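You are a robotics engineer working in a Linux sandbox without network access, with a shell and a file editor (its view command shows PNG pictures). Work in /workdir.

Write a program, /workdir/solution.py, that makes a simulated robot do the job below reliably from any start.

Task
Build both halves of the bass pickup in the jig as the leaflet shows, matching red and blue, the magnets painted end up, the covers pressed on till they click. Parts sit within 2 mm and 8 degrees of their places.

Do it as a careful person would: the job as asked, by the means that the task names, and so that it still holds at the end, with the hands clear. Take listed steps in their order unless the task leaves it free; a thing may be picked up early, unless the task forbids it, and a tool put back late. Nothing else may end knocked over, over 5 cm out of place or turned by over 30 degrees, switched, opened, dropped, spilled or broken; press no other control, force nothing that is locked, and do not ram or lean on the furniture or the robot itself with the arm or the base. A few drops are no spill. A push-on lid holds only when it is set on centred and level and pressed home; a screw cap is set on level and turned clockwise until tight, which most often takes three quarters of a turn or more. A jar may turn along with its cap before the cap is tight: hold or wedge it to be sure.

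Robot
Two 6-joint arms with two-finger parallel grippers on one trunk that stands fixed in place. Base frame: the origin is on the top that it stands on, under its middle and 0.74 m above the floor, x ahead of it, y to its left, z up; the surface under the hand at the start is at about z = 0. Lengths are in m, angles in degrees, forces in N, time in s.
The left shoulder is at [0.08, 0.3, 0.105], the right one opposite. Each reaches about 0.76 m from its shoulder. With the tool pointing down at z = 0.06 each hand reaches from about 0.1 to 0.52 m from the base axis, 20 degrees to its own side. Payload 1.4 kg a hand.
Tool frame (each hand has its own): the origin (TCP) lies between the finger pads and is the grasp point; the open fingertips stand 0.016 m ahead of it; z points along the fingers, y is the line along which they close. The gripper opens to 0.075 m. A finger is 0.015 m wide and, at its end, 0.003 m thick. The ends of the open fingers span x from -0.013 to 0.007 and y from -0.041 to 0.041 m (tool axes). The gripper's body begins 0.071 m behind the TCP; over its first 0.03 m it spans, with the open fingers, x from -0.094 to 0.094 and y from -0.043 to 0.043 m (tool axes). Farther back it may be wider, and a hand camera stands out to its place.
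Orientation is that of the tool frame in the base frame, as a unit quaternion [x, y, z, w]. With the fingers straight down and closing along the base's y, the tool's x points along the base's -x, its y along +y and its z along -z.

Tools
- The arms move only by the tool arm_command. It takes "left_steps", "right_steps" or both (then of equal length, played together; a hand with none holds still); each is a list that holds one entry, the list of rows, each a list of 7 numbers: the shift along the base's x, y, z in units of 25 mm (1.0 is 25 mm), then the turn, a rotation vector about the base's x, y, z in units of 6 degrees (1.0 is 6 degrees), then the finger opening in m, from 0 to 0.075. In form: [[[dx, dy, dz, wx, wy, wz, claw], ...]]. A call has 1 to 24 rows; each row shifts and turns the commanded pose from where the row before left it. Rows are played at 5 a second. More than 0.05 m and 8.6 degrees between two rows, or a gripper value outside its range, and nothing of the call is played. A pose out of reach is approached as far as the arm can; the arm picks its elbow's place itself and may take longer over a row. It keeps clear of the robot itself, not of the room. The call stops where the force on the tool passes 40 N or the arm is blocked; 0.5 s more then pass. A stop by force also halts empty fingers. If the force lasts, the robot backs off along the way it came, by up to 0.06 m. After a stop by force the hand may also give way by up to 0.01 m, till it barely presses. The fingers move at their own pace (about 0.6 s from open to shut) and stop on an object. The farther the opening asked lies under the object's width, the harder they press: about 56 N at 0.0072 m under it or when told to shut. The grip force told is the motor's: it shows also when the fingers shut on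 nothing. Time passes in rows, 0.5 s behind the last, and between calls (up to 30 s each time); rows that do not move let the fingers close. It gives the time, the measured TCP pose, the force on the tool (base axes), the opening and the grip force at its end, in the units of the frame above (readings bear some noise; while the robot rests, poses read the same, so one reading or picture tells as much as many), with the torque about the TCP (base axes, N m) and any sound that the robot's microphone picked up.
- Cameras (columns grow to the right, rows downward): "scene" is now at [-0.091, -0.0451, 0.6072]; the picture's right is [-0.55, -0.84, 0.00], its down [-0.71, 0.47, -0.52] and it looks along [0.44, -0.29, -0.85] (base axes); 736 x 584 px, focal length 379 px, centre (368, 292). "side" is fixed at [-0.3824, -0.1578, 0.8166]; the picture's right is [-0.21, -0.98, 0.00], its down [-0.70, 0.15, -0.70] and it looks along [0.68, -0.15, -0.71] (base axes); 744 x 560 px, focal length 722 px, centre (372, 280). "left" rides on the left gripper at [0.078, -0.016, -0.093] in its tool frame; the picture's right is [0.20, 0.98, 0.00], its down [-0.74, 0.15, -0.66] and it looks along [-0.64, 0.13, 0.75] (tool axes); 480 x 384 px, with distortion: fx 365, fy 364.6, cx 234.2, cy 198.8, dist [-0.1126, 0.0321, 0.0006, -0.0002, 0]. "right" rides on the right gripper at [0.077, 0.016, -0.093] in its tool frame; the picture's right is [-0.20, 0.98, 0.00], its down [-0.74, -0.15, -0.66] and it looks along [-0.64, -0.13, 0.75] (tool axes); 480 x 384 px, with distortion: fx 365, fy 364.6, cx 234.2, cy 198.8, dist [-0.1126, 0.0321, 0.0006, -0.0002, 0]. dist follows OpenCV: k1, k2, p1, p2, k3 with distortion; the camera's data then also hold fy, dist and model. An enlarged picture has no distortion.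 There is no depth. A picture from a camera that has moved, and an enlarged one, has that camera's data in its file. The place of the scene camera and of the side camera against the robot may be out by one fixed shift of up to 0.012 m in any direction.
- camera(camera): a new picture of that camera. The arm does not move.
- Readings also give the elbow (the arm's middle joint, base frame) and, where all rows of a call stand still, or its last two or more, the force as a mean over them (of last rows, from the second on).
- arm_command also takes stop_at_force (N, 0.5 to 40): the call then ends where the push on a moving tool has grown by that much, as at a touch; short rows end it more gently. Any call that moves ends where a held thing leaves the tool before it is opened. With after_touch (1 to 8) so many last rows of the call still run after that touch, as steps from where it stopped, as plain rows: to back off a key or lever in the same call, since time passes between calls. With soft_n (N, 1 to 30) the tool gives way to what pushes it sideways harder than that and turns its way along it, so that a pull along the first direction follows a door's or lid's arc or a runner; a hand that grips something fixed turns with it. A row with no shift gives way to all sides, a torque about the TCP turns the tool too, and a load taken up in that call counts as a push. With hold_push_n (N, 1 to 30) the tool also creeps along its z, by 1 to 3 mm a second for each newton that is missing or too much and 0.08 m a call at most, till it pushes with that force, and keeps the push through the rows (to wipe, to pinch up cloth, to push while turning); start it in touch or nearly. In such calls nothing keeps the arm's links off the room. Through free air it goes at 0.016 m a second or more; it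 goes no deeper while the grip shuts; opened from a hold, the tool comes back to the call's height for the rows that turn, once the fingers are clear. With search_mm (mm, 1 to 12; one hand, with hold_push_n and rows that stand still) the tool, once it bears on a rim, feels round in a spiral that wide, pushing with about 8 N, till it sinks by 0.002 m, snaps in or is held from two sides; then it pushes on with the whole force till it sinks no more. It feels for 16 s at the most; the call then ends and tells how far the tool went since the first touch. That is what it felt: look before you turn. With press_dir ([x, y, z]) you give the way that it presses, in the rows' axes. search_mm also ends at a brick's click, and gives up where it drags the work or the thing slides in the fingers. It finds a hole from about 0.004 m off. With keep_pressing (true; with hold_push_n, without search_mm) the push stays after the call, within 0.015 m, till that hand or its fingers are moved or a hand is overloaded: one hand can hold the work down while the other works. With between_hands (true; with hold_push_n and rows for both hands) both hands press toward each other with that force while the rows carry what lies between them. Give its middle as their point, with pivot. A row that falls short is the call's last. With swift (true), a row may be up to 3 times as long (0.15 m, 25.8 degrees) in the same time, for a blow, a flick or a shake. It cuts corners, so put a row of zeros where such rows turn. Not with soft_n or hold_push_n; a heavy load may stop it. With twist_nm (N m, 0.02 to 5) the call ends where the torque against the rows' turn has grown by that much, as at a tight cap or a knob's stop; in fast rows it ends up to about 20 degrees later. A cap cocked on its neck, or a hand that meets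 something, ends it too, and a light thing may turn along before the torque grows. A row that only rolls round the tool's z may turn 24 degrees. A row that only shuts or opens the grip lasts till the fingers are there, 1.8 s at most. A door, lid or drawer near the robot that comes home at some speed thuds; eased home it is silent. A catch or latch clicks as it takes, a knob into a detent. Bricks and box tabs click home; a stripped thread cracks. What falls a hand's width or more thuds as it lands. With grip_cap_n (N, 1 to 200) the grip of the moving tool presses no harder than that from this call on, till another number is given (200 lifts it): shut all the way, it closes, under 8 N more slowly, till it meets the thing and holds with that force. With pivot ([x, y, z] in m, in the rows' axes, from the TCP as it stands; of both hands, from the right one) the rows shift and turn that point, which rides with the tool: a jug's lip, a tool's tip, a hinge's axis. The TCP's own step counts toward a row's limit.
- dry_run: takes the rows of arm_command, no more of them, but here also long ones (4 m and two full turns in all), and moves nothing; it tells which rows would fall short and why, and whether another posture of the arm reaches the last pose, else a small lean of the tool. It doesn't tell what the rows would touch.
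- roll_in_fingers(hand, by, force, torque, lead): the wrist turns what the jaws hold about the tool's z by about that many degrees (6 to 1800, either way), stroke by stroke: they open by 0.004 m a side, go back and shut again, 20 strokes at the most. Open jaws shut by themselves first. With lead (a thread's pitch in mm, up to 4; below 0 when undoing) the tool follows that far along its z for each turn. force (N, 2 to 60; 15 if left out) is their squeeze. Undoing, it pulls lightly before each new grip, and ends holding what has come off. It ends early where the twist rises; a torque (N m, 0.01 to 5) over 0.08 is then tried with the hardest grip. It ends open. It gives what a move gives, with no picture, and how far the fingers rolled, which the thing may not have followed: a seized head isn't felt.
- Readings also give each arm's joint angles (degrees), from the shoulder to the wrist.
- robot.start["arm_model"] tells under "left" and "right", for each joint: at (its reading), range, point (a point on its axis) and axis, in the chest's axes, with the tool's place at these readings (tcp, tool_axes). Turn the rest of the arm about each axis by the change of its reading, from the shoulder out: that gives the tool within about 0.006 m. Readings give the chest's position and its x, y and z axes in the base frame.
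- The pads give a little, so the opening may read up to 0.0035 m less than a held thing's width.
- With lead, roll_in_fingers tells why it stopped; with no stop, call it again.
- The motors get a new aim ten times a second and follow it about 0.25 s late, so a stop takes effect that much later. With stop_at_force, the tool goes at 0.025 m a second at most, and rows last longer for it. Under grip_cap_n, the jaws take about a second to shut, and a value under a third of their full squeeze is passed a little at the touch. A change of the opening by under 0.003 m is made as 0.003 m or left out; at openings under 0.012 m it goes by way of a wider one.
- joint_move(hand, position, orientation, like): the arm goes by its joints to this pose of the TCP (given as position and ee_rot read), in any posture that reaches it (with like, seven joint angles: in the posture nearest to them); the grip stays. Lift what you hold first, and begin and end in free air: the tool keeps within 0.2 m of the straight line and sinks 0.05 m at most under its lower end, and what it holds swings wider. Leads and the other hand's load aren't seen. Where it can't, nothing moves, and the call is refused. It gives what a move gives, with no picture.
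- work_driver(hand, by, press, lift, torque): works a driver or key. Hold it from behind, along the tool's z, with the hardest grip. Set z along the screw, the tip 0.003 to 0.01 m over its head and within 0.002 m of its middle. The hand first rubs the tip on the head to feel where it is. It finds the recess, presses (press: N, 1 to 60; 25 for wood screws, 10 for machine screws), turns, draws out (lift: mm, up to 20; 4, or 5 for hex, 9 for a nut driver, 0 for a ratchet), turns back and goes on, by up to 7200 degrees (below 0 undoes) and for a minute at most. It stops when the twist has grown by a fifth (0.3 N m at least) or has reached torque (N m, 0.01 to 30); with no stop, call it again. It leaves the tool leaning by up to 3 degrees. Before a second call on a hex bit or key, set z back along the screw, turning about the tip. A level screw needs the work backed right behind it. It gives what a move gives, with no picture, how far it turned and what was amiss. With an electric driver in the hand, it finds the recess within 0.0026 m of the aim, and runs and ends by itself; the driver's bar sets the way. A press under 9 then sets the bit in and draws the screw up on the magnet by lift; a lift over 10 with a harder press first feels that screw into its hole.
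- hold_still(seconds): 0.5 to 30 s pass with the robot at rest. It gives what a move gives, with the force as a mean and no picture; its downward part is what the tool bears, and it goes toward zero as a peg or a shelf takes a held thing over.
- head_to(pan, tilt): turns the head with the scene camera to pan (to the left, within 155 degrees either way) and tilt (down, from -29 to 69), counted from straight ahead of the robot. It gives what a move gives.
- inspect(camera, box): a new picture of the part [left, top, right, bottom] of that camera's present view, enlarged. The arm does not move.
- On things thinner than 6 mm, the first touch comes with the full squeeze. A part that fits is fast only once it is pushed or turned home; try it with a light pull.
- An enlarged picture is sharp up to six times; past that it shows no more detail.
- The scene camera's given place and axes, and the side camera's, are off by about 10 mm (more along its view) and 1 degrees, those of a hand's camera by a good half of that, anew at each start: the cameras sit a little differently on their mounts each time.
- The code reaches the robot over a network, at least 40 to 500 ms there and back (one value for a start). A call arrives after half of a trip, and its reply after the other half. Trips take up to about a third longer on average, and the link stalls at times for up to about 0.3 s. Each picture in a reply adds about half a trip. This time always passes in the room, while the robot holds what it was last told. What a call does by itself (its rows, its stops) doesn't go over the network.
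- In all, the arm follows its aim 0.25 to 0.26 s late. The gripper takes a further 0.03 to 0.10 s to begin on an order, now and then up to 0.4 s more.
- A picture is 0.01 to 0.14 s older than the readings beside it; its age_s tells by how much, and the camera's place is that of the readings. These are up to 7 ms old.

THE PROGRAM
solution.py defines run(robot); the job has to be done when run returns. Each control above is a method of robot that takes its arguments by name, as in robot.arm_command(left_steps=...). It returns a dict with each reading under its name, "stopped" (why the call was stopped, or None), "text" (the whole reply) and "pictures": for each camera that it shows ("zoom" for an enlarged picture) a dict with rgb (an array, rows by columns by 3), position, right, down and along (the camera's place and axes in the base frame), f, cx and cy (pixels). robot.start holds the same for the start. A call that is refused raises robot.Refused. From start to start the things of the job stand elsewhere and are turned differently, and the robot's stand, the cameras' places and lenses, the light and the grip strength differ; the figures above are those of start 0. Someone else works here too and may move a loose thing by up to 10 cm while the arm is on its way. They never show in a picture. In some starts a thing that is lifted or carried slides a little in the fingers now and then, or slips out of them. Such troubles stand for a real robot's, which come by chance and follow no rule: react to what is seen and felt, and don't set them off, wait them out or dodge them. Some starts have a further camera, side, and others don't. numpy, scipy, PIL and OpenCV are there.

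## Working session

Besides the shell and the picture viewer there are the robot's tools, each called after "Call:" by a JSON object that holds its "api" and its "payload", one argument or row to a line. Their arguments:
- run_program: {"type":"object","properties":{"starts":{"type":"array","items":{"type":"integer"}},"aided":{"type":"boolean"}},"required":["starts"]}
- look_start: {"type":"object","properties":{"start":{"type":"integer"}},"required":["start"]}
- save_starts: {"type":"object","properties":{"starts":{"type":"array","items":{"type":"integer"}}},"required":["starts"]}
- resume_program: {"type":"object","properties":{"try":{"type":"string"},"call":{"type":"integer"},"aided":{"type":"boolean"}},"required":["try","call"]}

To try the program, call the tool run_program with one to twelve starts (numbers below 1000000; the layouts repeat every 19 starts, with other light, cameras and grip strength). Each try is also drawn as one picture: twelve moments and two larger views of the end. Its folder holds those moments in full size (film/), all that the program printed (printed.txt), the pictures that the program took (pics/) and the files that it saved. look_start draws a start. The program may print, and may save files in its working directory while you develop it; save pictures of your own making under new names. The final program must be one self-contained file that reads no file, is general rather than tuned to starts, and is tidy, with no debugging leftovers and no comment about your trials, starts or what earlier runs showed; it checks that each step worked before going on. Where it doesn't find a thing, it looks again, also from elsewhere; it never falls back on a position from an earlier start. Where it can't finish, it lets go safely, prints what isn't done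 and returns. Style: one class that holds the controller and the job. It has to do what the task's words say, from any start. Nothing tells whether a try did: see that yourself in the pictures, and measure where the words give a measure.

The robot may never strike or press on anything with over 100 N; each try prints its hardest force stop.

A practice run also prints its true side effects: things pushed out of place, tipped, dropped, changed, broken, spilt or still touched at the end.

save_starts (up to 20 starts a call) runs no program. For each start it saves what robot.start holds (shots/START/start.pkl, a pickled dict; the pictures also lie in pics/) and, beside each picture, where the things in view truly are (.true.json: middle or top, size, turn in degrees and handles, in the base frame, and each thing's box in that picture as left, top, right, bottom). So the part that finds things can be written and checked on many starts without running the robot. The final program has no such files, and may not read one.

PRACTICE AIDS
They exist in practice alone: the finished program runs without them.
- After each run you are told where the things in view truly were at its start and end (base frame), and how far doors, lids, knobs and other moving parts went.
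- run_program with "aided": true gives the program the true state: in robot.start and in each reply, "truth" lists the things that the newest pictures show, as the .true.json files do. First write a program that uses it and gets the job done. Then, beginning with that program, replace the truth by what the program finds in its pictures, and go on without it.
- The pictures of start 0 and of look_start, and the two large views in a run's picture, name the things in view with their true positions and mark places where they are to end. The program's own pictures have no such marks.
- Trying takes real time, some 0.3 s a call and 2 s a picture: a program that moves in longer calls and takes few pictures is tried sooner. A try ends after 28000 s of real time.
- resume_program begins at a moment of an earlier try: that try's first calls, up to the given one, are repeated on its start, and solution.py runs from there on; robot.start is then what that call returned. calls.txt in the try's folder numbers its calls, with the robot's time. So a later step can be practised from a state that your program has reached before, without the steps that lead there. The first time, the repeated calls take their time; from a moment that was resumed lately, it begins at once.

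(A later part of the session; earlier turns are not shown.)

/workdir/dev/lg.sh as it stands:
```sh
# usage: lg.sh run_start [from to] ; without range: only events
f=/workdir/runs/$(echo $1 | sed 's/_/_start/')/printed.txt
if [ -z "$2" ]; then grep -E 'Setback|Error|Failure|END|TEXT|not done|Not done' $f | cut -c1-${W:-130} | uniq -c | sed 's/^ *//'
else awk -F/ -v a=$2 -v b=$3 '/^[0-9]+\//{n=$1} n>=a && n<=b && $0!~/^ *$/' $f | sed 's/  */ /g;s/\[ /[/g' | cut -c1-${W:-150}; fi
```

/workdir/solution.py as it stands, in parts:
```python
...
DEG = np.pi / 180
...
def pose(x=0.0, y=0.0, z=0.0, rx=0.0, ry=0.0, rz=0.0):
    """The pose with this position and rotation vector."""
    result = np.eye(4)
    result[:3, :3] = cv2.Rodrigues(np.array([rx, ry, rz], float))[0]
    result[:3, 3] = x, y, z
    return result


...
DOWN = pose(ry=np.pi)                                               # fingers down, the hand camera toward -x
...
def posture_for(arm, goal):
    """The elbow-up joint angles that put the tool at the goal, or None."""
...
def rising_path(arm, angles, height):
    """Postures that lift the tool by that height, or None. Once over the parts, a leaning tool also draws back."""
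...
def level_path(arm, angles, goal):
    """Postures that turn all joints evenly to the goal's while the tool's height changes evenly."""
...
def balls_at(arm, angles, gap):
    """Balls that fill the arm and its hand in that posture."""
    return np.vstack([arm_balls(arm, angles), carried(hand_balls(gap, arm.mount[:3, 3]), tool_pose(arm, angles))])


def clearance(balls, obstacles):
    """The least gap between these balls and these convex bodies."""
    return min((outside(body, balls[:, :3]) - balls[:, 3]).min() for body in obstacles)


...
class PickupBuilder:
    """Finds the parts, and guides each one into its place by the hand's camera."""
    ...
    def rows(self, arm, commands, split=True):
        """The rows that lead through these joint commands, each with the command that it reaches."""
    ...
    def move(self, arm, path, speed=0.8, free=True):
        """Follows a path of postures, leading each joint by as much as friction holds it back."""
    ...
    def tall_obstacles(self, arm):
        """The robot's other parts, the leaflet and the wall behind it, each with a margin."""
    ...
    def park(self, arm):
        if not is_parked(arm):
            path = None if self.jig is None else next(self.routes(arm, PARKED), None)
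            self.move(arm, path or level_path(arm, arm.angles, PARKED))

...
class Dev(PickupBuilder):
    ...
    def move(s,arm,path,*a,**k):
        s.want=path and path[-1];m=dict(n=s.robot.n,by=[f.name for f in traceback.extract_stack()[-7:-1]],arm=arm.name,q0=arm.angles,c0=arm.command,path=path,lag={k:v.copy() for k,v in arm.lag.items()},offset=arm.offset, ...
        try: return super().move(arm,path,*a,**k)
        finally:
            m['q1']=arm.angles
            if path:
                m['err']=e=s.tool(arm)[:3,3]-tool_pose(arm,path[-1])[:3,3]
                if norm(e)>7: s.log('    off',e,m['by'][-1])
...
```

Call:
{"api": "run_program", "payload": {
  "starts": [133,135,136,137,139,140,141,143,144,145,147,148],
  "aided": true
}}

```text
start 133: the program ran to its end; ended at 1016 s after 692 calls; force stops 0; side effects: none; picture: runs/019_start133/film.png
truly, at the start (base frame, m): base plate middle [0.421, -0.049, 0.004], turned 35.0 degrees; red coil middle [0.226, -0.214, 0.007], turned -162.0 degrees; red magnet middle [0.162, -0.035, 0.009], turned 161.0 degrees; red magnet middle [0.101, -0.073, 0.015], turned -45.0 degrees; red magnet middle [0.192, -0.154, 0.009], turned -77.0 degrees; red magnet middle [0.231, -0.085, 0.009], turned 158.0 degrees; base plate middle [0.436, -0.515, 0.004], turned 118.0 degrees; blue coil middle [0.463, -0.119, 0.007], turned -75.0 degrees; blue magnet middle [0.481, -0.275, 0.009], turned -99.0 degrees; blue magnet middle [0.348, -0.292, 0.009], turned -130.0 degrees; blue magnet middle [0.621, -0.275, 0.009], turned 18.0 degrees; pickup cover middle [0.298, -0.003, 0.006], turned -119.0 degrees; pickup cover middle [0.567, -0.178, 0.006], turned 9.0 degrees; magnet holder middle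 [0.479, -0.349, 0.006], turned -45.0 degrees; pickup leaflet middle [0.571, 0.041, 0.133], turned -44.0 degrees; magnet holder middle [0.113, -0.085, 0.006], turned -45.0 degrees
truly, at the end (base frame, m): base plate middle [0.324, -0.132, 0.022], turned -45.0 degrees; red coil middle [0.324, -0.132, 0.028], turned 135.0 degrees; red magnet middle [0.328, -0.136, 0.03], turned 120.0 degrees; red magnet middle [0.337, -0.145, 0.03], turned -90.0 degrees; red magnet middle [0.32, -0.129, 0.03], turned -121.0 degrees; red magnet middle [0.312, -0.121, 0.03], turned 118.0 degrees; base plate middle [0.392, -0.2, 0.022], turned 135.0 degrees; blue coil middle [0.392, -0.2, 0.028], turned -45.0 degrees; blue magnet middle [0.388, -0.197, 0.03], turned -147.0 degrees; blue magnet middle [0.38, -0.188, 0.03], turned 180.0 degrees; blue magnet middle [0.396, -0.205, 0.03], turned -29.0 degrees; blue magnet middle [0.404, -0.213, 0.03], turned -87.0 degrees; pickup cover middle [0.324, -0.132, 0.032], turned 134.0 degrees; pickup cover middle [0.392, -0.2, 0.032], turned -44.0 degrees; magnet holder middle [0.479, -0.349, 0.006], turned -45.0 degrees; magnet holder middle [0.113, -0.085, 0.006], turned -45.0 degrees

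start 135: the program ran to its end; ended at 1181 s after 854 calls; force stops 0; side effects: none; picture: runs/019_start135/film.png
truly, at the start (base frame, m): base plate middle [0.236, -0.354, 0.004], turned 60.0 degrees; red coil middle [0.41, -0.23, 0.007], turned -46.0 degrees; red magnet middle [0.105, -0.032, 0.009], turned -127.0 degrees; red magnet middle [0.191, 0.045, 0.009], turned -122.0 degrees; red magnet middle [0.221, -0.13, 0.009], turned -176.0 degrees; red magnet middle [0.335, -0.098, 0.009], turned 123.0 degrees; base plate middle [0.363, -0.434, 0.004], turned 86.0 degrees; blue coil middle [0.523, -0.532, 0.007], turned -123.0 degrees; blue magnet middle [0.397, -0.271, 0.009], turned -13.0 degrees; blue magnet middle [0.421, -0.363, 0.015], turned -22.0 degrees; blue magnet middle [0.547, -0.423, 0.009], turned 99.0 degrees; blue magnet middle [0.597, -0.485, 0.009], turned -87.0 degrees; pickup cover middle [0.171, -0.069, 0.006], turned -3.0 degrees; pickup cover middle [0.483, -0.286, 0.006], turned 32.0 degrees; pickup leaflet middle [0.477, -0.042, 0.133], turned -45.0 degrees; magnet holder middle [0.436, -0.369, 0.006], turned -22.0 degrees
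truly, at the end (base frame, m): base plate middle [0.253, -0.202, 0.022], turned -45.0 degrees; red coil middle [0.253, -0.202, 0.028], turned -45.0 degrees; red magnet middle [0.256, -0.206, 0.03], turned 177.0 degrees; red magnet middle [0.265, -0.214, 0.03], turned -162.0 degrees; red magnet middle [0.241, -0.19, 0.03], turned 91.0 degrees; red magnet middle [0.249, -0.198, 0.03], turned 33.0 degrees; base plate middle [0.321, -0.27, 0.022], turned 135.0 degrees; blue coil middle [0.321, -0.269, 0.028], turned 135.0 degrees; blue magnet middle [0.308, -0.257, 0.03], turned -59.0 degrees; blue magnet middle [0.316, -0.265, 0.03], turned -65.0 degrees; blue magnet middle [0.325, -0.273, 0.03], turned -120.0 degrees; blue magnet middle [0.334, -0.281, 0.03], turned -128.0 degrees; pickup cover middle [0.253, -0.202, 0.032], turned -46.0 degrees; pickup cover middle [0.321, -0.27, 0.032], turned -45.0 degrees; magnet holder middle [0.437, -0.369, 0.006], turned -22.0 degrees; pickup leaflet middle [0.477, -0.042, 0.133], turned -45.0 degrees

start 136: the program ran to its end; ended at 948 s after 509 calls; force stops 0; side effects: none; picture: runs/019_start136/film.png
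truly, at the start (base frame, m): base plate middle [0.396, -0.047, 0.004], turned 120.0 degrees; red coil middle [0.151, -0.162, 0.007], turned -30.0 degrees; red magnet middle [0.283, 0.073, 0.009], turned -166.0 degrees; red magnet middle [0.154, -0.04, 0.015], turned -42.0 degrees; red magnet middle [0.231, -0.031, 0.009], turned -52.0 degrees; red magnet middle [0.321, -0.025, 0.009], turned -50.0 degrees; base plate middle [0.616, -0.362, 0.004], turned 106.0 degrees; blue coil middle [0.51, -0.195, 0.007], turned 25.0 degrees; blue magnet middle [0.447, -0.129, 0.009], turned 136.0 degrees; blue magnet middle [0.463, -0.243, 0.009], turned -10.0 degrees; blue magnet middle [0.415, -0.419, 0.009], turned 86.0 degrees; blue magnet middle [0.485, -0.287, 0.009], turned 149.0 degrees; pickup cover middle [0.249, -0.219, 0.006], turned 82.0 degrees; pickup cover middle [0.296, -0.295, 0.006], turned -22.0 degrees; magnet holder middle [0.479, -0.349, 0.006], turned -45.0 degrees; pickup leaflet middle [0.629, -0.033, 0.133], turned -53.0 degrees
truly, at the end (base frame, m): base plate middle [0.323, -0.131, 0.022], turned 135.0 degrees; red coil middle [0.323, -0.131, 0.028], turned -45.0 degrees; red magnet middle [0.335, -0.144, 0.03], turned -30.0 degrees; red magnet middle [0.326, -0.136, 0.03], turned -88.0 degrees; red magnet middle [0.318, -0.128, 0.03], turned -91.0 degrees; red magnet middle [0.31, -0.119, 0.03], turned 87.0 degrees; base plate middle [0.391, -0.199, 0.022], turned -45.0 degrees; blue coil middle [0.391, -0.199, 0.028], turned -45.0 degrees; blue magnet middle [0.378, -0.187, 0.03], turned -90.0 degrees; blue magnet middle [0.386, -0.195, 0.03], turned 120.0 degrees; blue magnet middle [0.403, -0.211, 0.03], turned 38.0 degrees; blue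 magnet middle [0.395, -0.204, 0.03], turned 106.0 degrees; pickup cover middle [0.323, -0.131, 0.032], turned -45.0 degrees; pickup cover middle [0.391, -0.199, 0.032], turned -45.0 degrees; magnet holder middle [0.479, -0.349, 0.006], turned -45.0 degrees; magnet holder middle [0.166, -0.052, 0.006], turned -42.0 degrees

start 137: the program ran to its end; ended at 887 s after 569 calls; force stops 0; side effects: none; picture: runs/019_start137/film.png
truly, at the start (base frame, m): base plate middle [0.626, 0.249, 0.004], turned 6.0 degrees; red coil middle [0.521, 0.173, 0.007], turned 56.0 degrees; red magnet middle [0.342, 0.339, 0.009], turned 136.0 degrees; red magnet middle [0.396, 0.236, 0.015], turned -133.0 degrees; red magnet middle [0.373, 0.212, 0.015], turned -133.0 degrees; red magnet middle [0.179, 0.285, 0.009], turned 104.0 degrees; base plate middle [0.399, 0.062, 0.004], turned -18.0 degrees; blue coil middle [0.142, 0.144, 0.007], turned -3.0 degrees; blue magnet middle [0.11, 0.086, 0.009], turned -157.0 degrees; blue magnet middle [0.232, -0.089, 0.015], turned -163.0 degrees; blue magnet middle [0.199, -0.099, 0.015], turned -163.0 degrees; blue magnet middle [-0.056, 0.057, 0.009], turned -155.0 degrees; pickup cover middle [0.331, -0.034, 0.006], turned 176.0 degrees; pickup cover middle [0.236, 0.249, 0.006], turned -7.0 degrees; magnet holder middle [0.385, 0.224, 0.006], turned -133.0 degrees; magnet holder middle [0.216, -0.094, 0.006], turned -163.0 degrees
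truly, at the end (base frame, m): base plate middle [0.225, 0.033, 0.022], turned -135.0 degrees; red coil middle [0.293, 0.101, 0.028], turned -135.0 degrees; red magnet middle [0.281, 0.088, 0.03], turned 1.0 degrees; red magnet middle [0.297, 0.105, 0.03], turned -91.0 degrees; red magnet middle [0.306, 0.113, 0.03], turned -90.0 degrees; red magnet middle [0.289, 0.097, 0.03], turned 150.0 degrees; base plate middle [0.293, 0.101, 0.022], turned 45.0 degrees; blue coil middle [0.225, 0.033, 0.028], turned -135.0 degrees; blue magnet middle [0.237, 0.045, 0.03], turned -121.0 degrees; blue magnet middle [0.229, 0.037, 0.03], turned -120.0 degrees; blue magnet middle [0.221, 0.03, 0.03], turned -120.0 degrees; blue magnet middle [0.213, 0.021, 0.03], turned 60.0 degrees; pickup cover middle [0.293, 0.101, 0.032], turned 45.0 degrees; pickup cover middle [0.225, 0.033, 0.032], turned -135.0 degrees; magnet holder middle [0.385, 0.224, 0.006], turned -134.0 degrees; magnet holder middle [0.215, -0.094, 0.006], turned -163.0 degrees

start 139: the simulator could not run this start; take another

start 140: the program ran to its end; ended at 813 s after 540 calls; force stops 0; side effects: none; picture: runs/019_start140/film.png
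truly, at the start (base frame, m): base plate middle [0.235, 0.176, 0.004], turned -132.0 degrees; red coil middle [0.379, -0.005, 0.007], turned 15.0 degrees; red magnet middle [0.094, 0.094, 0.009], turned -2.0 degrees; red magnet middle [0.146, -0.028, 0.015], turned -32.0 degrees; red magnet middle [0.175, -0.046, 0.015], turned -32.0 degrees; red magnet middle [0.417, -0.061, 0.009], turned -169.0 degrees; base plate middle [0.478, -0.095, 0.004], turned -19.0 degrees; blue coil middle [0.248, -0.26, 0.007], turned -140.0 degrees; blue magnet middle [0.384, -0.273, 0.009], turned 31.0 degrees; blue magnet middle [0.434, -0.354, 0.015], turned -57.0 degrees; blue magnet middle [0.627, -0.335, 0.009], turned 15.0 degrees; blue magnet middle [0.61, -0.402, 0.009], turned -133.0 degrees; pickup cover middle [0.22, -0.189, 0.006], turned -122.0 degrees; pickup cover middle [0.562, -0.19, 0.006], turned 169.0 degrees; magnet holder middle [0.443, -0.368, 0.006], turned -57.0 degrees; pickup leaflet middle [0.559, 0.079, 0.133], turned -49.0 degrees
truly, at the end (base frame, m): base plate middle [0.392, -0.2, 0.022], turned 135.0 degrees; red coil middle [0.323, -0.131, 0.028], turned -45.0 degrees; red magnet middle [0.335, -0.144, 0.03], turned -47.0 degrees; red magnet middle [0.327, -0.136, 0.03], turned -77.0 degrees; red magnet middle [0.318, -0.127, 0.03], turned -87.0 degrees; red magnet middle [0.31, -0.119, 0.03], turned -28.0 degrees; base plate middle [0.323, -0.131, 0.022], turned -45.0 degrees; blue coil middle [0.391, -0.2, 0.028], turned 135.0 degrees; blue magnet middle [0.379, -0.188, 0.03], turned 171.0 degrees; blue magnet middle [0.387, -0.196, 0.03], turned -98.0 degrees; blue magnet middle [0.395, -0.204, 0.03], turned -31.0 degrees; blue magnet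 middle [0.403, -0.212, 0.03], turned -178.0 degrees; pickup cover middle [0.323, -0.131, 0.032], turned 135.0 degrees; pickup cover middle [0.392, -0.2, 0.032], turned 135.0 degrees; magnet holder middle [0.443, -0.368, 0.006], turned -57.0 degrees

start 141: the simulator could not run this start; take another

start 143: the program ran to its end; ended at 942 s after 668 calls; force stops 0; side effects: none; picture: runs/019_start143/film.png
truly, at the start (base frame, m): base plate middle [0.409, -0.072, 0.004], turned 33.0 degrees; red coil middle [0.348, -0.016, 0.007], turned -122.0 degrees; red magnet middle [0.075, -0.079, 0.009], turned 3.0 degrees; red magnet middle [0.317, 0.083, 0.009], turned -72.0 degrees; red magnet middle [0.212, -0.035, 0.015], turned -13.0 degrees; red magnet middle [0.425, -0.004, 0.009], turned 105.0 degrees; base plate middle [0.518, -0.311, 0.004], turned -54.0 degrees; blue coil middle [0.497, -0.179, 0.007], turned 20.0 degrees; blue magnet middle [0.417, -0.284, 0.009], turned 49.0 degrees; blue magnet middle [0.517, -0.3, 0.012], turned 9.0 degrees; blue magnet middle [0.525, -0.221, 0.009], turned -66.0 degrees; pickup cover middle [0.229, -0.165, 0.006], turned 71.0 degrees; pickup cover middle [0.465, -0.13, 0.006], turned 44.0 degrees; magnet holder middle [0.479, -0.349, 0.006], turned -45.0 degrees; pickup leaflet middle [0.58, 0.015, 0.133], turned -45.0 degrees; magnet holder middle [0.195, -0.031, 0.006], turned -13.0 degrees
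truly, at the end (base frame, m): base plate middle [0.324, -0.131, 0.022], turned -45.0 degrees; red coil middle [0.323, -0.131, 0.028], turned 135.0 degrees; red magnet middle [0.335, -0.143, 0.03], turned -35.0 degrees; red magnet middle [0.327, -0.135, 0.03], turned 62.0 degrees; red magnet middle [0.311, -0.119, 0.03], turned -58.0 degrees; red magnet middle [0.319, -0.127, 0.03], turned -115.0 degrees; base plate middle [0.391, -0.199, 0.022], turned -45.0 degrees; blue coil middle [0.391, -0.199, 0.028], turned -45.0 degrees; blue magnet middle [0.379, -0.187, 0.03], turned -176.0 degrees; blue magnet middle [0.396, -0.203, 0.03], turned 142.0 degrees; blue magnet middle [0.387, -0.195, 0.03], turned -113.0 degrees; blue magnet middle [0.403, -0.211, 0.03], turned -150.0 degrees; pickup cover middle [0.324, -0.131, 0.032], turned -46.0 degrees; pickup cover middle [0.391, -0.199, 0.032], turned -46.0 degrees; magnet holder middle [0.479, -0.349, 0.006], turned -45.0 degrees

start 144: the program ran to its end; ended at 1210 s after 697 calls; force stops 0; side effects: none; picture: runs/019_start144/film.png
truly, at the start (base frame, m): base plate middle [0.189, 0.101, 0.004], turned -71.0 degrees; red coil middle [0.161, -0.294, 0.007], turned -119.0 degrees; red magnet middle [0.234, 0.026, 0.009], turned -69.0 degrees; red magnet middle [0.206, 0.018, 0.009], turned -145.0 degrees; red magnet middle [0.228, -0.038, 0.009], turned 117.0 degrees; red magnet middle [0.425, -0.012, 0.009], turned -143.0 degrees; base plate middle [0.456, -0.138, 0.004], turned -46.0 degrees; blue coil middle [0.469, -0.045, 0.007], turned -54.0 degrees; blue magnet middle [0.497, -0.088, 0.009], turned 128.0 degrees; blue magnet middle [0.475, -0.277, 0.009], turned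 27.0 degrees; blue magnet middle [0.533, -0.332, 0.009], turned -79.0 degrees; blue magnet middle [0.61, -0.343, 0.009], turned 103.0 degrees; pickup cover middle [0.288, -0.01, 0.006], turned -42.0 degrees; pickup cover middle [0.385, -0.059, 0.006], turned 93.0 degrees; magnet holder middle [0.479, -0.349, 0.006], turned -45.0 degrees; magnet holder middle [0.175, -0.045, 0.006], turned -45.0 degrees
truly, at the end (base frame, m): base plate middle [0.391, -0.199, 0.022], turned 135.0 degrees; red coil middle [0.323, -0.131, 0.028], turned 135.0 degrees; red magnet middle [0.335, -0.144, 0.03], turned -178.0 degrees; red magnet middle [0.318, -0.128, 0.03], turned -4.0 degrees; base plate middle [0.323, -0.131, 0.022], turned 135.0 degrees; blue coil middle [0.391, -0.199, 0.028], turned 135.0 degrees; blue magnet middle [0.387, -0.195, 0.03], turned 89.0 degrees; blue magnet middle [0.379, -0.187, 0.03], turned -21.0 degrees; blue magnet middle [0.395, -0.203, 0.03], turned 53.0 degrees; blue magnet middle [0.403, -0.212, 0.03], turned 59.0 degrees; pickup cover middle [0.391, -0.199, 0.032], turned 135.0 degrees; pickup cover middle [0.323, -0.131, 0.032], turned -45.0 degrees; magnet holder middle [0.479, -0.349, 0.006], turned -45.0 degrees

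start 145: the program ran to its end; ended at 701 s after 604 calls; force stops 0; side effects: none; picture: runs/019_start145/film.png
truly, at the start (base frame, m): base plate middle [0.532, 0.334, 0.004], turned 148.0 degrees; red coil middle [0.55, 0.195, 0.007], turned -25.0 degrees; red magnet middle [0.491, 0.45, 0.009], turned 128.0 degrees; red magnet middle [0.338, 0.39, 0.015], turned -133.0 degrees; red magnet middle [0.417, 0.275, 0.009], turned 45.0 degrees; red magnet middle [0.477, 0.185, 0.009], turned 147.0 degrees; base plate middle [0.063, 0.125, 0.004], turned -98.0 degrees; blue coil middle [0.039, -0.132, 0.007], turned 106.0 degrees; blue magnet middle [0.342, 0.058, 0.009], turned 131.0 degrees; blue magnet middle [0.201, 0.012, 0.015], turned -170.0 degrees; blue magnet middle [0.085, -0.022, 0.009], turned 150.0 degrees; blue magnet middle [0.096, 0.041, 0.009], turned -81.0 degrees; pickup cover middle [0.394, 0.014, 0.006], turned 134.0 degrees; pickup cover middle [0.295, -0.038, 0.006], turned 128.0 degrees; magnet holder middle [0.326, 0.378, 0.006], turned -133.0 degrees; magnet holder middle [0.185, 0.009, 0.006], turned -170.0 degrees
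truly, at the end (base frame, m): base plate middle [0.363, 0.171, 0.022], turned -135.0 degrees; red coil middle [0.362, 0.171, 0.028], turned 45.0 degrees; red magnet middle [0.491, 0.45, 0.009], turned 128.0 degrees; red magnet middle [0.338, 0.39, 0.015], turned -133.0 degrees; red magnet middle [0.417, 0.275, 0.009], turned 45.0 degrees; red magnet middle [0.477, 0.185, 0.009], turned 147.0 degrees; base plate middle [0.295, 0.103, 0.022], turned 45.0 degrees; blue coil middle [0.039, -0.132, 0.007], turned 106.0 degrees; blue magnet middle [0.342, 0.058, 0.009], turned 131.0 degrees; blue magnet middle [0.201, 0.012, 0.015], turned -170.0 degrees; blue magnet middle [0.085, -0.022, 0.009], turned 150.0 degrees; blue magnet middle [0.096, 0.041, 0.009], turned -81.0 degrees; pickup cover middle [0.394, 0.014, 0.006], turned 134.0 degrees; pickup cover middle [0.295, -0.038, 0.006], turned 128.0 degrees; magnet holder middle [0.326, 0.378, 0.006], turned -133.0 degrees

start 147: the program ran to its end; ended at 906 s after 709 calls; force stops 0; side effects: none; picture: runs/019_start147/film.png
truly, at the start (base frame, m): base plate middle [0.071, 0.087, 0.004], turned 125.0 degrees; red coil middle [0.068, -0.157, 0.007], turned 140.0 degrees; red magnet middle [0.132, -0.05, 0.009], turned -40.0 degrees; red magnet middle [0.211, -0.05, 0.009], turned -115.0 degrees; red magnet middle [0.109, -0.098, 0.015], turned -51.0 degrees; red magnet middle [0.161, -0.011, 0.009], turned 11.0 degrees; base plate middle [0.182, -0.223, 0.004], turned 121.0 degrees; blue coil middle [0.4, -0.318, 0.007], turned 48.0 degrees; blue magnet middle [0.339, -0.085, 0.009], turned -123.0 degrees; blue magnet middle [0.295, -0.398, 0.015], turned -66.0 degrees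; blue magnet middle [0.309, -0.429, 0.015], turned -66.0 degrees; blue magnet middle [0.451, -0.289, 0.009], turned 76.0 degrees; pickup cover middle [0.264, 0.05, 0.006], turned -151.0 degrees; pickup cover middle [0.394, -0.128, 0.006], turned -120.0 degrees; magnet holder middle [0.302, -0.413, 0.006], turned -66.0 degrees; pickup leaflet middle [0.531, 0.012, 0.133], turned -48.0 degrees
truly, at the end (base frame, m): base plate middle [0.321, -0.199, 0.022], turned -45.0 degrees; red coil middle [0.252, -0.131, 0.028], turned -45.0 degrees; red magnet middle [0.256, -0.136, 0.03], turned -89.0 degrees; red magnet middle [0.24, -0.119, 0.03], turned -160.0 degrees; red magnet middle [0.248, -0.127, 0.03], turned -101.0 degrees; red magnet middle [0.264, -0.144, 0.03], turned -30.0 degrees; base plate middle [0.253, -0.131, 0.022], turned -45.0 degrees; blue coil middle [0.32, -0.199, 0.028], turned -44.0 degrees; blue magnet middle [0.308, -0.187, 0.03], turned 177.0 degrees; blue magnet middle [0.324, -0.203, 0.03], turned 62.0 degrees; blue magnet middle [0.333, -0.211, 0.03], turned -117.0 degrees; blue magnet middle [0.316, -0.195, 0.03], turned 32.0 degrees; pickup cover middle [0.321, -0.199, 0.032], turned 135.0 degrees; pickup cover middle [0.253, -0.131, 0.032], turned 135.0 degrees; magnet holder middle [0.302, -0.413, 0.006], turned -66.0 degrees; magnet holder middle [0.1, -0.084, 0.006], turned -51.0 degrees

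start 148: the program ran to its end; ended at 936 s after 657 calls; force stops 0; side effects: none; picture: runs/019_start148/film.png
truly, at the start (base frame, m): base plate middle [0.43, -0.002, 0.004], turned 179.0 degrees; red coil middle [0.116, 0.055, 0.007], turned -173.0 degrees; red magnet middle [0.339, 0.431, 0.009], turned 79.0 degrees; red magnet middle [0.315, 0.345, 0.009], turned 68.0 degrees; red magnet middle [0.171, 0.275, 0.009], turned 54.0 degrees; red magnet middle [0.422, 0.094, 0.009], turned -175.0 degrees; base plate middle [0.366, -0.229, 0.004], turned -54.0 degrees; blue coil middle [0.116, -0.13, 0.007], turned 60.0 degrees; blue magnet middle [0.358, 0.029, 0.009], turned 124.0 degrees; blue magnet middle [0.164, -0.09, 0.009], turned -49.0 degrees; blue magnet middle [0.249, -0.177, 0.015], turned -95.0 degrees; blue magnet middle [0.175, -0.126, 0.009], turned 157.0 degrees; pickup cover middle [0.33, 0.231, 0.006], turned -65.0 degrees; pickup cover middle [0.424, -0.081, 0.006], turned 135.0 degrees; magnet holder middle [0.242, 0.295, 0.006], turned -90.0 degrees; magnet holder middle [0.25, -0.16, 0.006], turned -95.0 degrees
truly, at the end (base frame, m): base plate middle [0.286, 0.128, 0.022], turned 90.0 degrees; red coil middle [0.286, 0.129, 0.028], turned 90.0 degrees; red magnet middle [0.286, 0.112, 0.03], turned -16.0 degrees; red magnet middle [0.286, 0.123, 0.03], turned -17.0 degrees; red magnet middle [0.286, 0.135, 0.03], turned 167.0 degrees; red magnet middle [0.286, 0.146, 0.03], turned -78.0 degrees; base plate middle [0.286, 0.032, 0.022], turned -90.0 degrees; blue coil middle [0.287, 0.033, 0.028], turned 90.0 degrees; blue magnet middle [0.287, 0.05, 0.03], turned 39.0 degrees; blue magnet middle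 [0.286, 0.039, 0.03], turned -135.0 degrees; blue magnet middle [0.287, 0.016, 0.03], turned -10.0 degrees; blue magnet middle [0.286, 0.027, 0.03], turned 74.0 degrees; pickup cover middle [0.286, 0.128, 0.032], turned -89.0 degrees; pickup cover middle [0.286, 0.032, 0.032], turned 90.0 degrees; magnet holder middle [0.242, 0.295, 0.006], turned -90.0 degrees; magnet holder middle [0.25, -0.159, 0.006], turned -95.0 degrees
```

```bash
cd /workdir; for s in 133 135 136 137 140 143 144 145 147 148; do echo "== $s"; sh dev/lg.sh 019_$s | grep -v "heard: snap"; done
```

```text
== 133
1 Setback: the magnet would not go in
1 692/1016 END built 14 real 1848 cpu 104
== 135
1 253/338 TEXT stopped in row 13 (right hand): the held thing left the tool; the commanded pose is now the measured one
1 Setback: the right arm stopped: stopped in row 13 (right hand): the held thing left the tool; the commanded pose is now the measur
1 Setback: the magnet would not go in
1 Setback: the magnet is not in its place
1 854/1181 END built 14 real 2188 cpu 191
== 136
1 509/948 END built 14 real 1636 cpu 86
== 137
1 65/101 TEXT stopped in row 6 (left hand): the held thing left the tool; the commanded pose is now the measured one
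1 Setback: the left arm stopped: stopped in row 6 (left hand): the held thing left the tool; the commanded pose is now the measured 
1 569/887 END built 14 real 1646 cpu 137
== 140
1 540/813 END built 14 real 1567 cpu 95
== 143
1 668/942 END built 14 real 1694 cpu 89
== 144
1 Setback: the magnet would not go in
1 697/1210 END built 14 real 1984 cpu 120
== 145
1 92/139 TEXT left hand out of reach, approached as far as the arm can: row 10 (row 10: the arm would meet the robot's body; short b
1 Setback: the left arm could not follow
1 189/273 TEXT left hand out of reach, approached as far as the arm can: row 2 (row 2: the arm would meet the robot's body; short by
1 Setback: the left arm could not follow
1 238/328 TEXT left hand out of reach, approached as far as the arm can: row 2 (row 2: the arm would meet the robot's body; short by
1 Setback: the left arm could not follow
1 277/366 TEXT left hand out of reach, approached as far as the arm can: row 2 (row 2: the arm would meet the robot's body; short by
1 Setback: the left arm could not follow
1 317/404 TEXT left hand out of reach, approached as far as the arm can: row 1 (row 1: the arm would meet the robot's body; short by
1 Setback: the left arm could not follow
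1 356/443 TEXT left hand out of reach, approached as far as the arm can: row 2 (row 2: the arm would meet the robot's body; short by
1 Setback: the left arm could not follow
1 394/480 TEXT left hand out of reach, approached as far as the arm can: row 3 (row 3: the arm would meet the robot's body; short by
1 Setback: the left arm could not follow
1 433/518 TEXT left hand out of reach, approached as far as the arm can: row 1 (row 1: the arm would meet the robot's body; short by
1 Setback: the left arm could not follow
1 472/556 TEXT left hand out of reach, approached as far as the arm can: row 2 (row 2: the arm would meet the robot's body; short by
1 Setback: the left arm could not follow
1 511/593 TEXT left hand out of reach, approached as far as the arm can: row 1 (row 1: the arm would meet the robot's body; short by
1 Setback: the left arm could not follow
1 Setback: there is no sure way to take the coil
1 Not done, because there were too many setbacks. Still to go in: 1 coil(s), 8 magnet(s), 2 cover(s).
1 604/701 END built 3 real 1347 cpu 122
== 147
1 Setback: there is no sure way to take the coil
1 240/241 TEXT stopped in row 7 (right hand): the held thing left the tool; the commanded pose is now the measured one
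1 Setback: the right arm stopped: stopped in row 7 (right hand): the held thing left the tool; the commanded pose is now the measure
1 709/906 END built 14 real 1717 cpu 149
== 148
1 268/360 TEXT stopped in row 16 (left hand): the held thing left the tool; the commanded pose is now the measured one
1 Setback: the left arm stopped: stopped in row 16 (left hand): the held thing left the tool; the commanded pose is now the measured
1 Setback: the fingers missed the fallen magnet
1 657/936 END built 14 real 1716 cpu 129
```

```bash
cd /workdir; W=200 sh dev/lg.sh 019_145 25 240 | grep -v -E '^[0-9/]* (off|m|hold|press) ' | sed 's/^[0-9/]* DRY \([a-z]*\).*fall short: \(row [0-9]*\).*(row [0-9]*: \([^;]*\);.*/DRY \1 \2 \3/' | uniq -c | cut -c1-210
```

```text
      1 27/40 cal left 2 0.94 [-1.1 0.4 0.2 1.6 1.8 -1.1] [7.5 -7.2 -0.3] [77. -12.9 -95.1]
      1 27/40 INSTALL plate red
      1 29/45 hover plate [530.8 338.3 0. ] left direct tilt 10 open 52 cost 6 q [-5. 47. 50. 75. 84. -35.]
      1 31/45 reloc 0.85 [-0.4 0.1 -0.8 0. 0. -0.1] pla z -0.8 true [532, 334, 0, 0] 148.0 0
      1 34/49 reloc 0.89 [1. 0.3 -0.3 0. 0. 0.3] pla z -1.1 true [532, 334, 0, 0] 148.0 0
      1 66/97 CHECK 0.95 0.93 0.92 [-0.2 0. -0.2 0.2 0.2 -0. ] [-0.2 -0.1 0. 0. 0. -0.2] true [363, 171, 18, 18] -135.0 0
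      1 66/97 INSTALL plate blue
      1 68/102 hover plate [66.6 119.8 0. ] left RELAY tilt 0 open 75 cost 15 q [76. -20. 133. 67. 90. 70.]
      1 70/102 reloc 0.88 [-0.3 -0.3 3.5 0. 0. -0.1] pla z 3.5 true [63, 125, 0, 0] -98.0 0
      1 73/109 reloc 0.90 [1.5 1.2 -0.2 0. 0. -0. ] pla z 3.3 true [63, 125, 0, 0] -98.0 0
      1 83/124 found _pla(298,-41,0|1.3)
      1 85/131 touch 1 steps -1.3 F [1.1 1.2 4.6] lean 2 load 0.4
      1 87/135 put down [79.6 120.4 0. ]
      1 88/135 DRY left hand: row 20, 21 (row 20: the arm would meet the robot's body; short by 0.012 m and 0.0 degrees; no clear posture reaches the last pose fr
      1 89/135 DRY left hand: row 12, 13, 14, 15, 16, 17, 18, 19, 20, 21, 22, 23, 24 (row 12: the arm would meet the robot's body; short by 0.022 m and 1.0 degree
      1 90/135 DRY left hand: row 10, 11, 12, 13, 14, 15, 16, 17, 18, 19, 20, 21 (row 10: the arm would meet the robot's body; short by 0.01 m and 6.0 degrees; an
      1 92/139 TEXT left hand out of reach, approached as far as the arm can: row 10 (row 10: the arm would meet the robot's body; short by 0.004 m and 5.0 degrees)
      1 Setback: the left arm could not follow
      1 95/142 DRY left hand: row 21, 23 (row 21: the arm would meet the robot's body; short by 0.006 m and 1.0 degrees; no clear posture reaches the last pose fr
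      1 97/147 hover plate [79.6 120.4 0. ] left direct tilt 10 open 52 cost 6 q [89. -22. 133. 63. 82. -57.]
      1 99/147 reloc 0.91 [-0.2 -0.1 3.2 0. 0. 0.1] pla z 3.2 true [79, 130, 0, 0] -147.0 0
      1 102/152 reloc 0.94 [0.2 0.9 0. 0. 0. 0.1] pla z 3.3 true [79, 130, 0, 0] -147.0 0
      1 121/184 CHECK 0.80 0.91 0.92 [1.2 0.1 0.1 0.7 3. -0.3] [0.1 -0. 0. 0. 0. 0.1] true [295, 103, 18, 18] 45.0 0
      1 121/184 INSTALL coil red
      1 123/190 hover coil [552.6 204.9 0. ] left direct tilt 18 open 46 cost 11 q [10. 42. 56. 64. 85. -14.]
      1 125/190 reloc 1.00 [-0.7 0.1 -1.8 0. 0. -0.1] coi z -1.8 true [550, 195, 0, 0] -25.0 0
      1 130/198 reloc 1.00 [1.1 0.9 -0.4 0. 0. -0. ] coi z -2.2 true [550, 195, 0, 0] -25.0 0
      1 158/240 CHECK 0.92 1.00 1.00 [-0.2 -0. -0.2 -0.1 0.1 -0. ] [0.9 -0.7 0. 0. 0. 0.2] true [362, 171, 21, 21] 45.0 0
      1 158/240 INSTALL coil blue
      1 161/251 hover coil [48.3 -138.1 0. ] left RELAY tilt 0 open 75 cost 15 q [98. 42. 58. 80. 90. -65.]
      1 163/251 reloc 1.00 [-0. -0. 0.7 0. 0. 0.2] coi z 7.5 true [39, -132, 0, 0] 106.0 0
      1 164/251 DRY left hand: row 3 (row 3: the arm would meet the robot's body; short by 0.006 m and 1.0 degrees; another posture of the arm reaches the last pos
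      1 165/251 DRY left hand: row 20 (row 20: the arm would meet the robot's body; short by 0.007 m and 0.0 degrees; another posture of the arm reaches the last p
      1 166/251 DRY left hand: row 20 (row 20: the arm would meet the robot's body; short by 0.007 m and 0.0 degrees; another posture of the arm reaches the last p
      1 167/251 DRY left hand: row 3, 4, 5, 6, 7, 8, 9, 10, 19, 20, 23 (row 3: the arm would meet the robot's body; short by 0.061 m and 9.0 degrees; another postu
      1 168/251 DRY left hand: row 8, 9, 10, 11, 12, 13, 14, 15, 16, 17, 18, 19, 20, 21, 22, 23, 24 (row 8: the arm would meet the robot's body; short by 0.003 m a
      1 169/251 DRY left hand: row 3, 4, 5, 6, 7, 8, 9, 10, 19, 20, 23 (row 3: the arm would meet the robot's body; short by 0.061 m and 9.0 degrees; another postu
      1 170/251 DRY left hand: row 13, 14, 15, 16, 17, 18, 19, 20, 21, 22, 23, 24 (row 13: the arm would meet the robot's body; short by 0.028 m and 9.0 degrees; a
      1 171/251 DRY left hand: row 20 (row 20: the arm would meet the robot's body; short by 0.007 m and 0.0 degrees; another posture of the arm reaches the last p
      1 172/251 DRY left hand: row 9, 10, 11, 12, 13, 14, 15, 16, 17, 18, 19, 20, 21, 22, 23, 24 (row 9: the arm would meet the robot's body; short by 0.003 m and 
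      1 173/251 DRY left hand: row 3, 4, 5, 6, 7, 8, 9, 10, 19, 20, 23 (row 3: the arm would meet the robot's body; short by 0.046 m and 6.0 degrees; another postu
      1 174/251 DRY left hand: row 19, 20, 23 (row 19: the arm would meet the robot's body; short by 0.005 m and 0.0 degrees; another posture of the arm reaches th
      1 175/251 DRY left hand: row 20 (row 20: the arm would meet the robot's body; short by 0.013 m and 0.0 degrees; another posture of the arm reaches the last p
      1 176/251 DRY left hand: row 20 (row 20: the arm would meet the robot's body; short by 0.007 m and 0.0 degrees; another posture of the arm reaches the last p
      1 177/251 DRY left hand: row 20 (row 20: the arm would meet the robot's body; short by 0.011 m and 0.0 degrees; another posture of the arm reaches the last p
      1 178/251 DRY left hand: row 20 (row 20: the arm would meet the robot's body; short by 0.006 m and 0.0 degrees; another posture of the arm reaches the last p
      1 179/251 DRY left hand: row 3, 4, 5, 6, 7, 8, 9, 10, 20, 23 (row 3: the arm would meet the robot's body; short by 0.061 m and 9.0 degrees; another posture o
      1 180/251 DRY left hand: row 3, 4, 5, 6, 7, 8, 9, 10, 20, 23 (row 3: the arm would meet the robot's body; short by 0.061 m and 9.0 degrees; another posture o
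      1 181/251 DRY left hand: row 20 (row 20: the arm would meet the robot's body; short by 0.005 m and 0.0 degrees; another posture of the arm reaches the last p
      1 183/268 hover coil [47.7 -145.6 7.5] left RELAY tilt 46 open 75 cost 43 q [78. 31. 79. 65. 44. -83.]
      1 185/268 reloc 1.00 [-0.1 -1.6 -2.2 0. 0. -0.5] coi z 5.3 true [39, -132, 0, 0] 106.0 0
      1 188/272 reloc 1.00 [0.5 0.5 0.4 0. 0. -0.2] coi z 5.7 true [39, -132, 0, 0] 106.0 0
      1 189/273 TEXT left hand out of reach, approached as far as the arm can: row 2 (row 2: the arm would meet the robot's body; short by 0.013 m and 1.0 degrees)
      1 Setback: the left arm could not follow
      1 193/278 DRY left hand: row 20 (row 20: the arm would meet the robot's body; short by 0.006 m and 0.0 degrees; another posture of the arm reaches the last p
      1 194/278 DRY left hand: row 20 (row 20: the arm would meet the robot's body; short by 0.007 m and 0.0 degrees; another posture of the arm reaches the last p
      1 195/278 DRY left hand: row 20, 23 (row 20: the arm would meet the robot's body; short by 0.013 m and 0.0 degrees; another posture of the arm reaches the la
      1 196/278 DRY left hand: row 19, 20, 23 (row 19: the arm would meet the robot's body; short by 0.003 m and 0.0 degrees; another posture of the arm reaches th
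      1 197/278 DRY left hand: row 20 (row 20: the arm would meet the robot's body; short by 0.007 m and 0.0 degrees; another posture of the arm reaches the last p
      1 198/278 DRY left hand: row 20 (row 20: the arm would meet the robot's body; short by 0.012 m and 0.0 degrees; another posture of the arm reaches the last p
      1 199/278 DRY left hand: row 20 (row 20: the arm would meet the robot's body; short by 0.007 m and 0.0 degrees; another posture of the arm reaches the last p
      1 200/278 DRY left hand: row 20 (row 20: the arm would meet the robot's body; short by 0.008 m and 0.0 degrees; another posture of the arm reaches the last p
      1 201/278 DRY left hand: row 20, 23 (row 20: the arm would meet the robot's body; short by 0.01 m and 0.0 degrees; another posture of the arm reaches the las
      1 207/296 cal right 1 0.96 [-0.1 0.2 0.3 3.3 -0.3 -0.2] [17. 0.5 0.6] [78.4 13.5 -97.1]
      1 210/302 cal right 2 0.96 [-1. 0.4 0.2 2.9 -0.4 -1.1] [11. 2.7 0.1] [78.4 13.5 -97.1]
      1 211/302 DRY right hand: row 21 (row 21: the arm would meet the robot's body; short by 0.015 m and 4.0 degrees; no clear posture reaches the last pose from 
      1 212/302 DRY right hand: row 12, 13, 14, 15, 16, 17, 18, 19, 20, 21, 22, 23, 24 (row 12: the arm would meet the robot's body; short by 0.011 m and 6.0 degre
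      1 213/302 DRY right hand: row 12, 13, 14, 15, 16, 17, 18, 19, 20, 21, 22, 23, 24 (row 12: the arm would meet the robot's body; short by 0.01 m and 6.0 degree
      1 214/302 DRY right hand: row 8, 9, 10, 11, 12, 13, 14, 15, 16, 17, 18, 19, 20, 21, 22, 23, 24 (row 8: the arm would meet the robot's body; short by 0.005 m 
      1 215/302 DRY right hand: row 21, 22, 23, 24 (row 21: the arm would meet the robot's body; short by 0.015 m and 4.0 degrees; no clear posture reaches the las
      1 216/302 DRY right hand: row 21 (row 21: the arm would meet the robot's body; short by 0.014 m and 3.0 degrees; no clear posture reaches the last pose from 
      1 217/302 DRY right hand: row 21 (row 21: the arm would meet the robot's body; short by 0.015 m and 4.0 degrees; no clear posture reaches the last pose from 
      1 218/302 DRY right hand: row 21, 22, 23, 24 (row 21: the arm would meet the robot's body; short by 0.015 m and 4.0 degrees; no clear posture reaches the las
      1 219/302 DRY right hand: row 21 (row 21: the arm would meet the robot's body; short by 0.014 m and 3.0 degrees; no clear posture reaches the last pose from 
      1 220/302 DRY right hand: row 21 (row 21: the arm would meet the robot's body; short by 0.012 m and 3.0 degrees; no clear posture reaches the last pose from 
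      1 221/302 DRY right hand: row 11, 12, 13, 14, 15, 16, 17, 18, 19, 20, 21, 22, 23, 24 (row 11: the arm would meet the robot's body; short by 0.004 m and 3.0 d
      1 222/302 DRY right hand: row 21, 22, 23, 24 (row 21: the arm would meet the robot's body; short by 0.013 m and 4.0 degrees; no clear posture reaches the las
      1 223/302 DRY right hand: row 21 (row 21: the arm would meet the robot's body; short by 0.013 m and 3.0 degrees; no clear posture reaches the last pose from 
      1 224/302 DRY right hand: row 21, 22, 23, 24 (row 21: the arm would meet the robot's body; short by 0.014 m and 3.0 degrees; no clear posture reaches the las
      1 225/302 DRY right hand: row 21, 22, 23, 24 (row 21: the arm would meet the robot's body; short by 0.011 m and 3.0 degrees; no clear posture reaches the las
      1 226/302 DRY right hand: row 21 (row 21: the arm would meet the robot's body; short by 0.01 m and 3.0 degrees; no clear posture reaches the last pose from h
      1 227/302 DRY right hand: row 21 (row 21: the arm would meet the robot's body; short by 0.01 m and 3.0 degrees; no clear posture reaches the last pose from h
      1 229/314 DRY left hand: row 20 (row 20: the arm would meet the robot's body; short by 0.006 m and 0.0 degrees; another posture of the arm reaches the last p
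      1 232/323 hover coil [48.7 -144.9 5.7] left RELAY tilt 41 open 75 cost 40 q [80. 31. 77. 66. 49. -82.]
      1 234/323 reloc 1.00 [-0.7 -0.4 0. 0. 0. 0.2] coi z 5.7 true [39, -132, 0, 0] 106.0 0
      1 237/326 reloc 1.00 [0.8 0.5 0.5 0. 0. 0. ] coi z 6.2 true [39, -132, 0, 0] 106.0 0
      1 238/328 TEXT left hand out of reach, approached as far as the arm can: row 2 (row 2: the arm would meet the robot's body; short by 0.004 m and 0.0 degrees)
      1 Setback: the left arm could not follow
```

View /workdir/runs/019_start144/film.png

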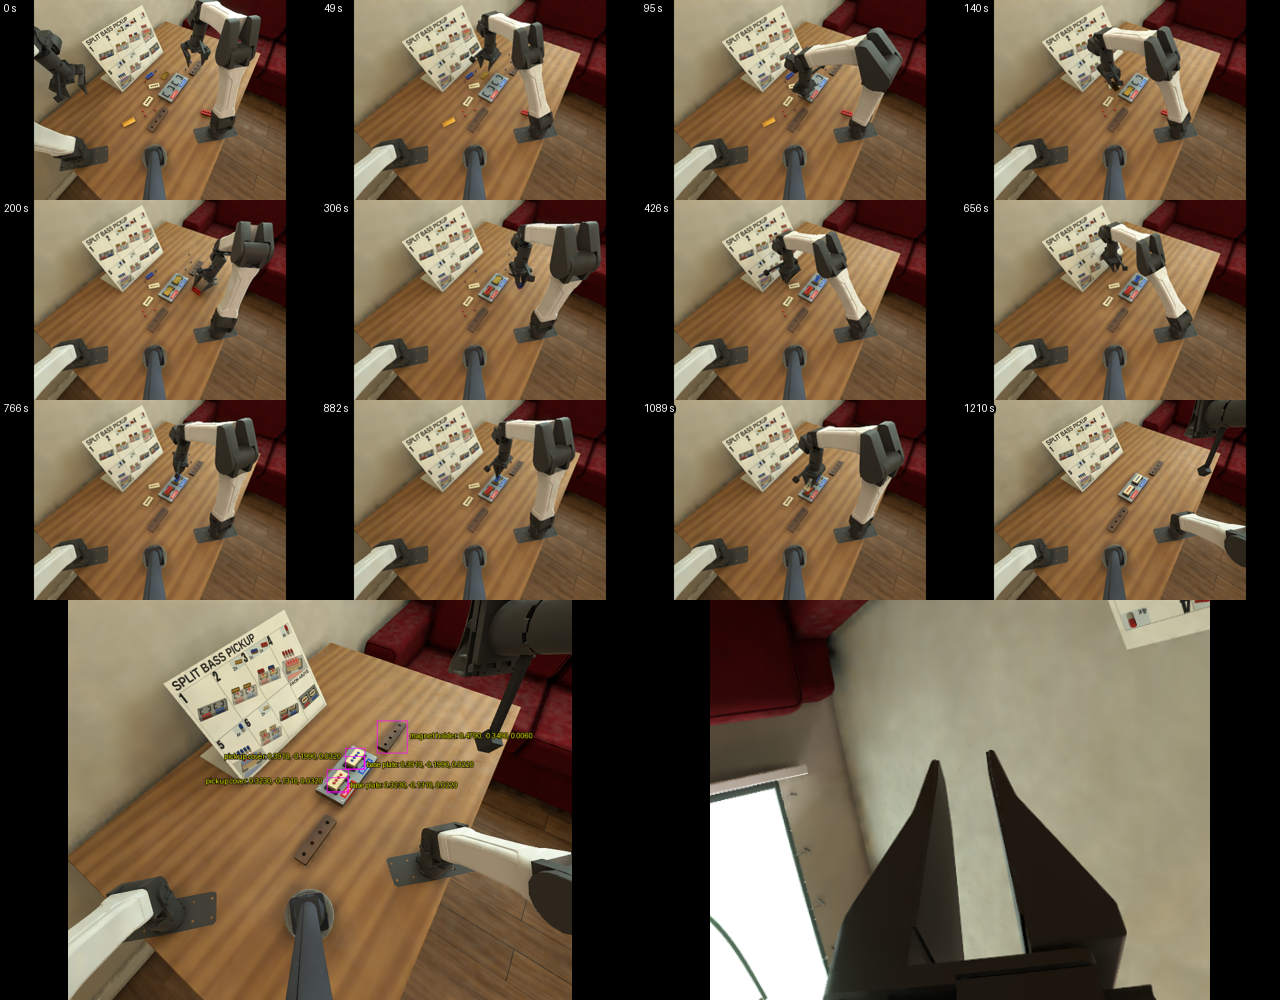

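```bash
cd /workdir; sh dev/lg.sh 019_144 0 999 | grep CHECK | sed 's/.*true//' | tr '\n' ';'; cat > dev/probe.py <<'EOF'

import pickle,time
def run(robot):
    me=PickupBuilder(robot);rng=np.random.default_rng(int(time.time()*1000)%10000);out=[]
    for arm in me.arms: me.park(arm)
    for arm in me.arms:
        side=1 if arm.name=='left' else -1
        home=posture_for(arm,pose(260,side*130,130,rz=-side*.6)@DOWN);me.move(arm,level_path(arm,arm.angles,home))
        obs=me.tall_obstacles(arm);t=time.time()
        while time.time()-t<240:
            x,y,z=rng.uniform((-90,-230,14),(260,330,110));y*=side
            if rng.random()<.6: z=rng.uniform(14,30)
            b=np.arctan2(y-arm.points[0,1],x-arm.points[0,0]);tilt=rng.uniform(-30,50)*rng.integers(2)
            T=pose(x,y,z,rz=b+rng.uniform(-120,120)*DEG)@pose(ry=-tilt*DEG)@DOWN;q=posture_for(arm,T)
            if q is None or not -25<clearance(balls_at(arm,q,75),obs)<55: continue
            up=rising_path(arm,q,60)
            if up is None: continue
            mid=np.r_[home[0],up[-1][1:]];path=[*np.linspace(home,mid,4)[1:],*np.linspace(mid,up[-1],5)[1:],up[2],q]
            txt=robot.dry_run(**{arm.name+'_steps':[[r for r,_ in me.rows(arm,path,split=False)]]})['text']
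            out.append((arm.name,np.array(path),txt))
        me.park(arm)
    pickle.dump((robot.start['arm_model'],[vars(a) for a in me.arms],out),open('probe.pkl','wb'));print(len(out))
EOF
cat src/[a-y]_*.py dev/probe.py > solution.py
```

```text
 [324, -131, 18, 18] 135.0 0; [391, -199, 18, 18] 135.0 0; [323, -131, 21, 21] 135.0 0; [391, -199, 21, 21] 135.0 0; [311, -118, 21, 20] 71.0 0; [319, -127, 21, 20] 0.0 0; [327, -135, 21, 20] -117.0 0; [336, -143, 21, 20] 172.0 0; [378, -187, 21, 20] -18.0 0; [380, -187, 21, 20] -18.0 0; [388, -194, 21, 20] 90.0 0; [395, -202, 21, 20] 54.0 0; [404, -211, 21, 20] 61.0 0; [323, -132, 27, 27] -45.0 0; [391, -200, 27, 27] 135.0 0;
```

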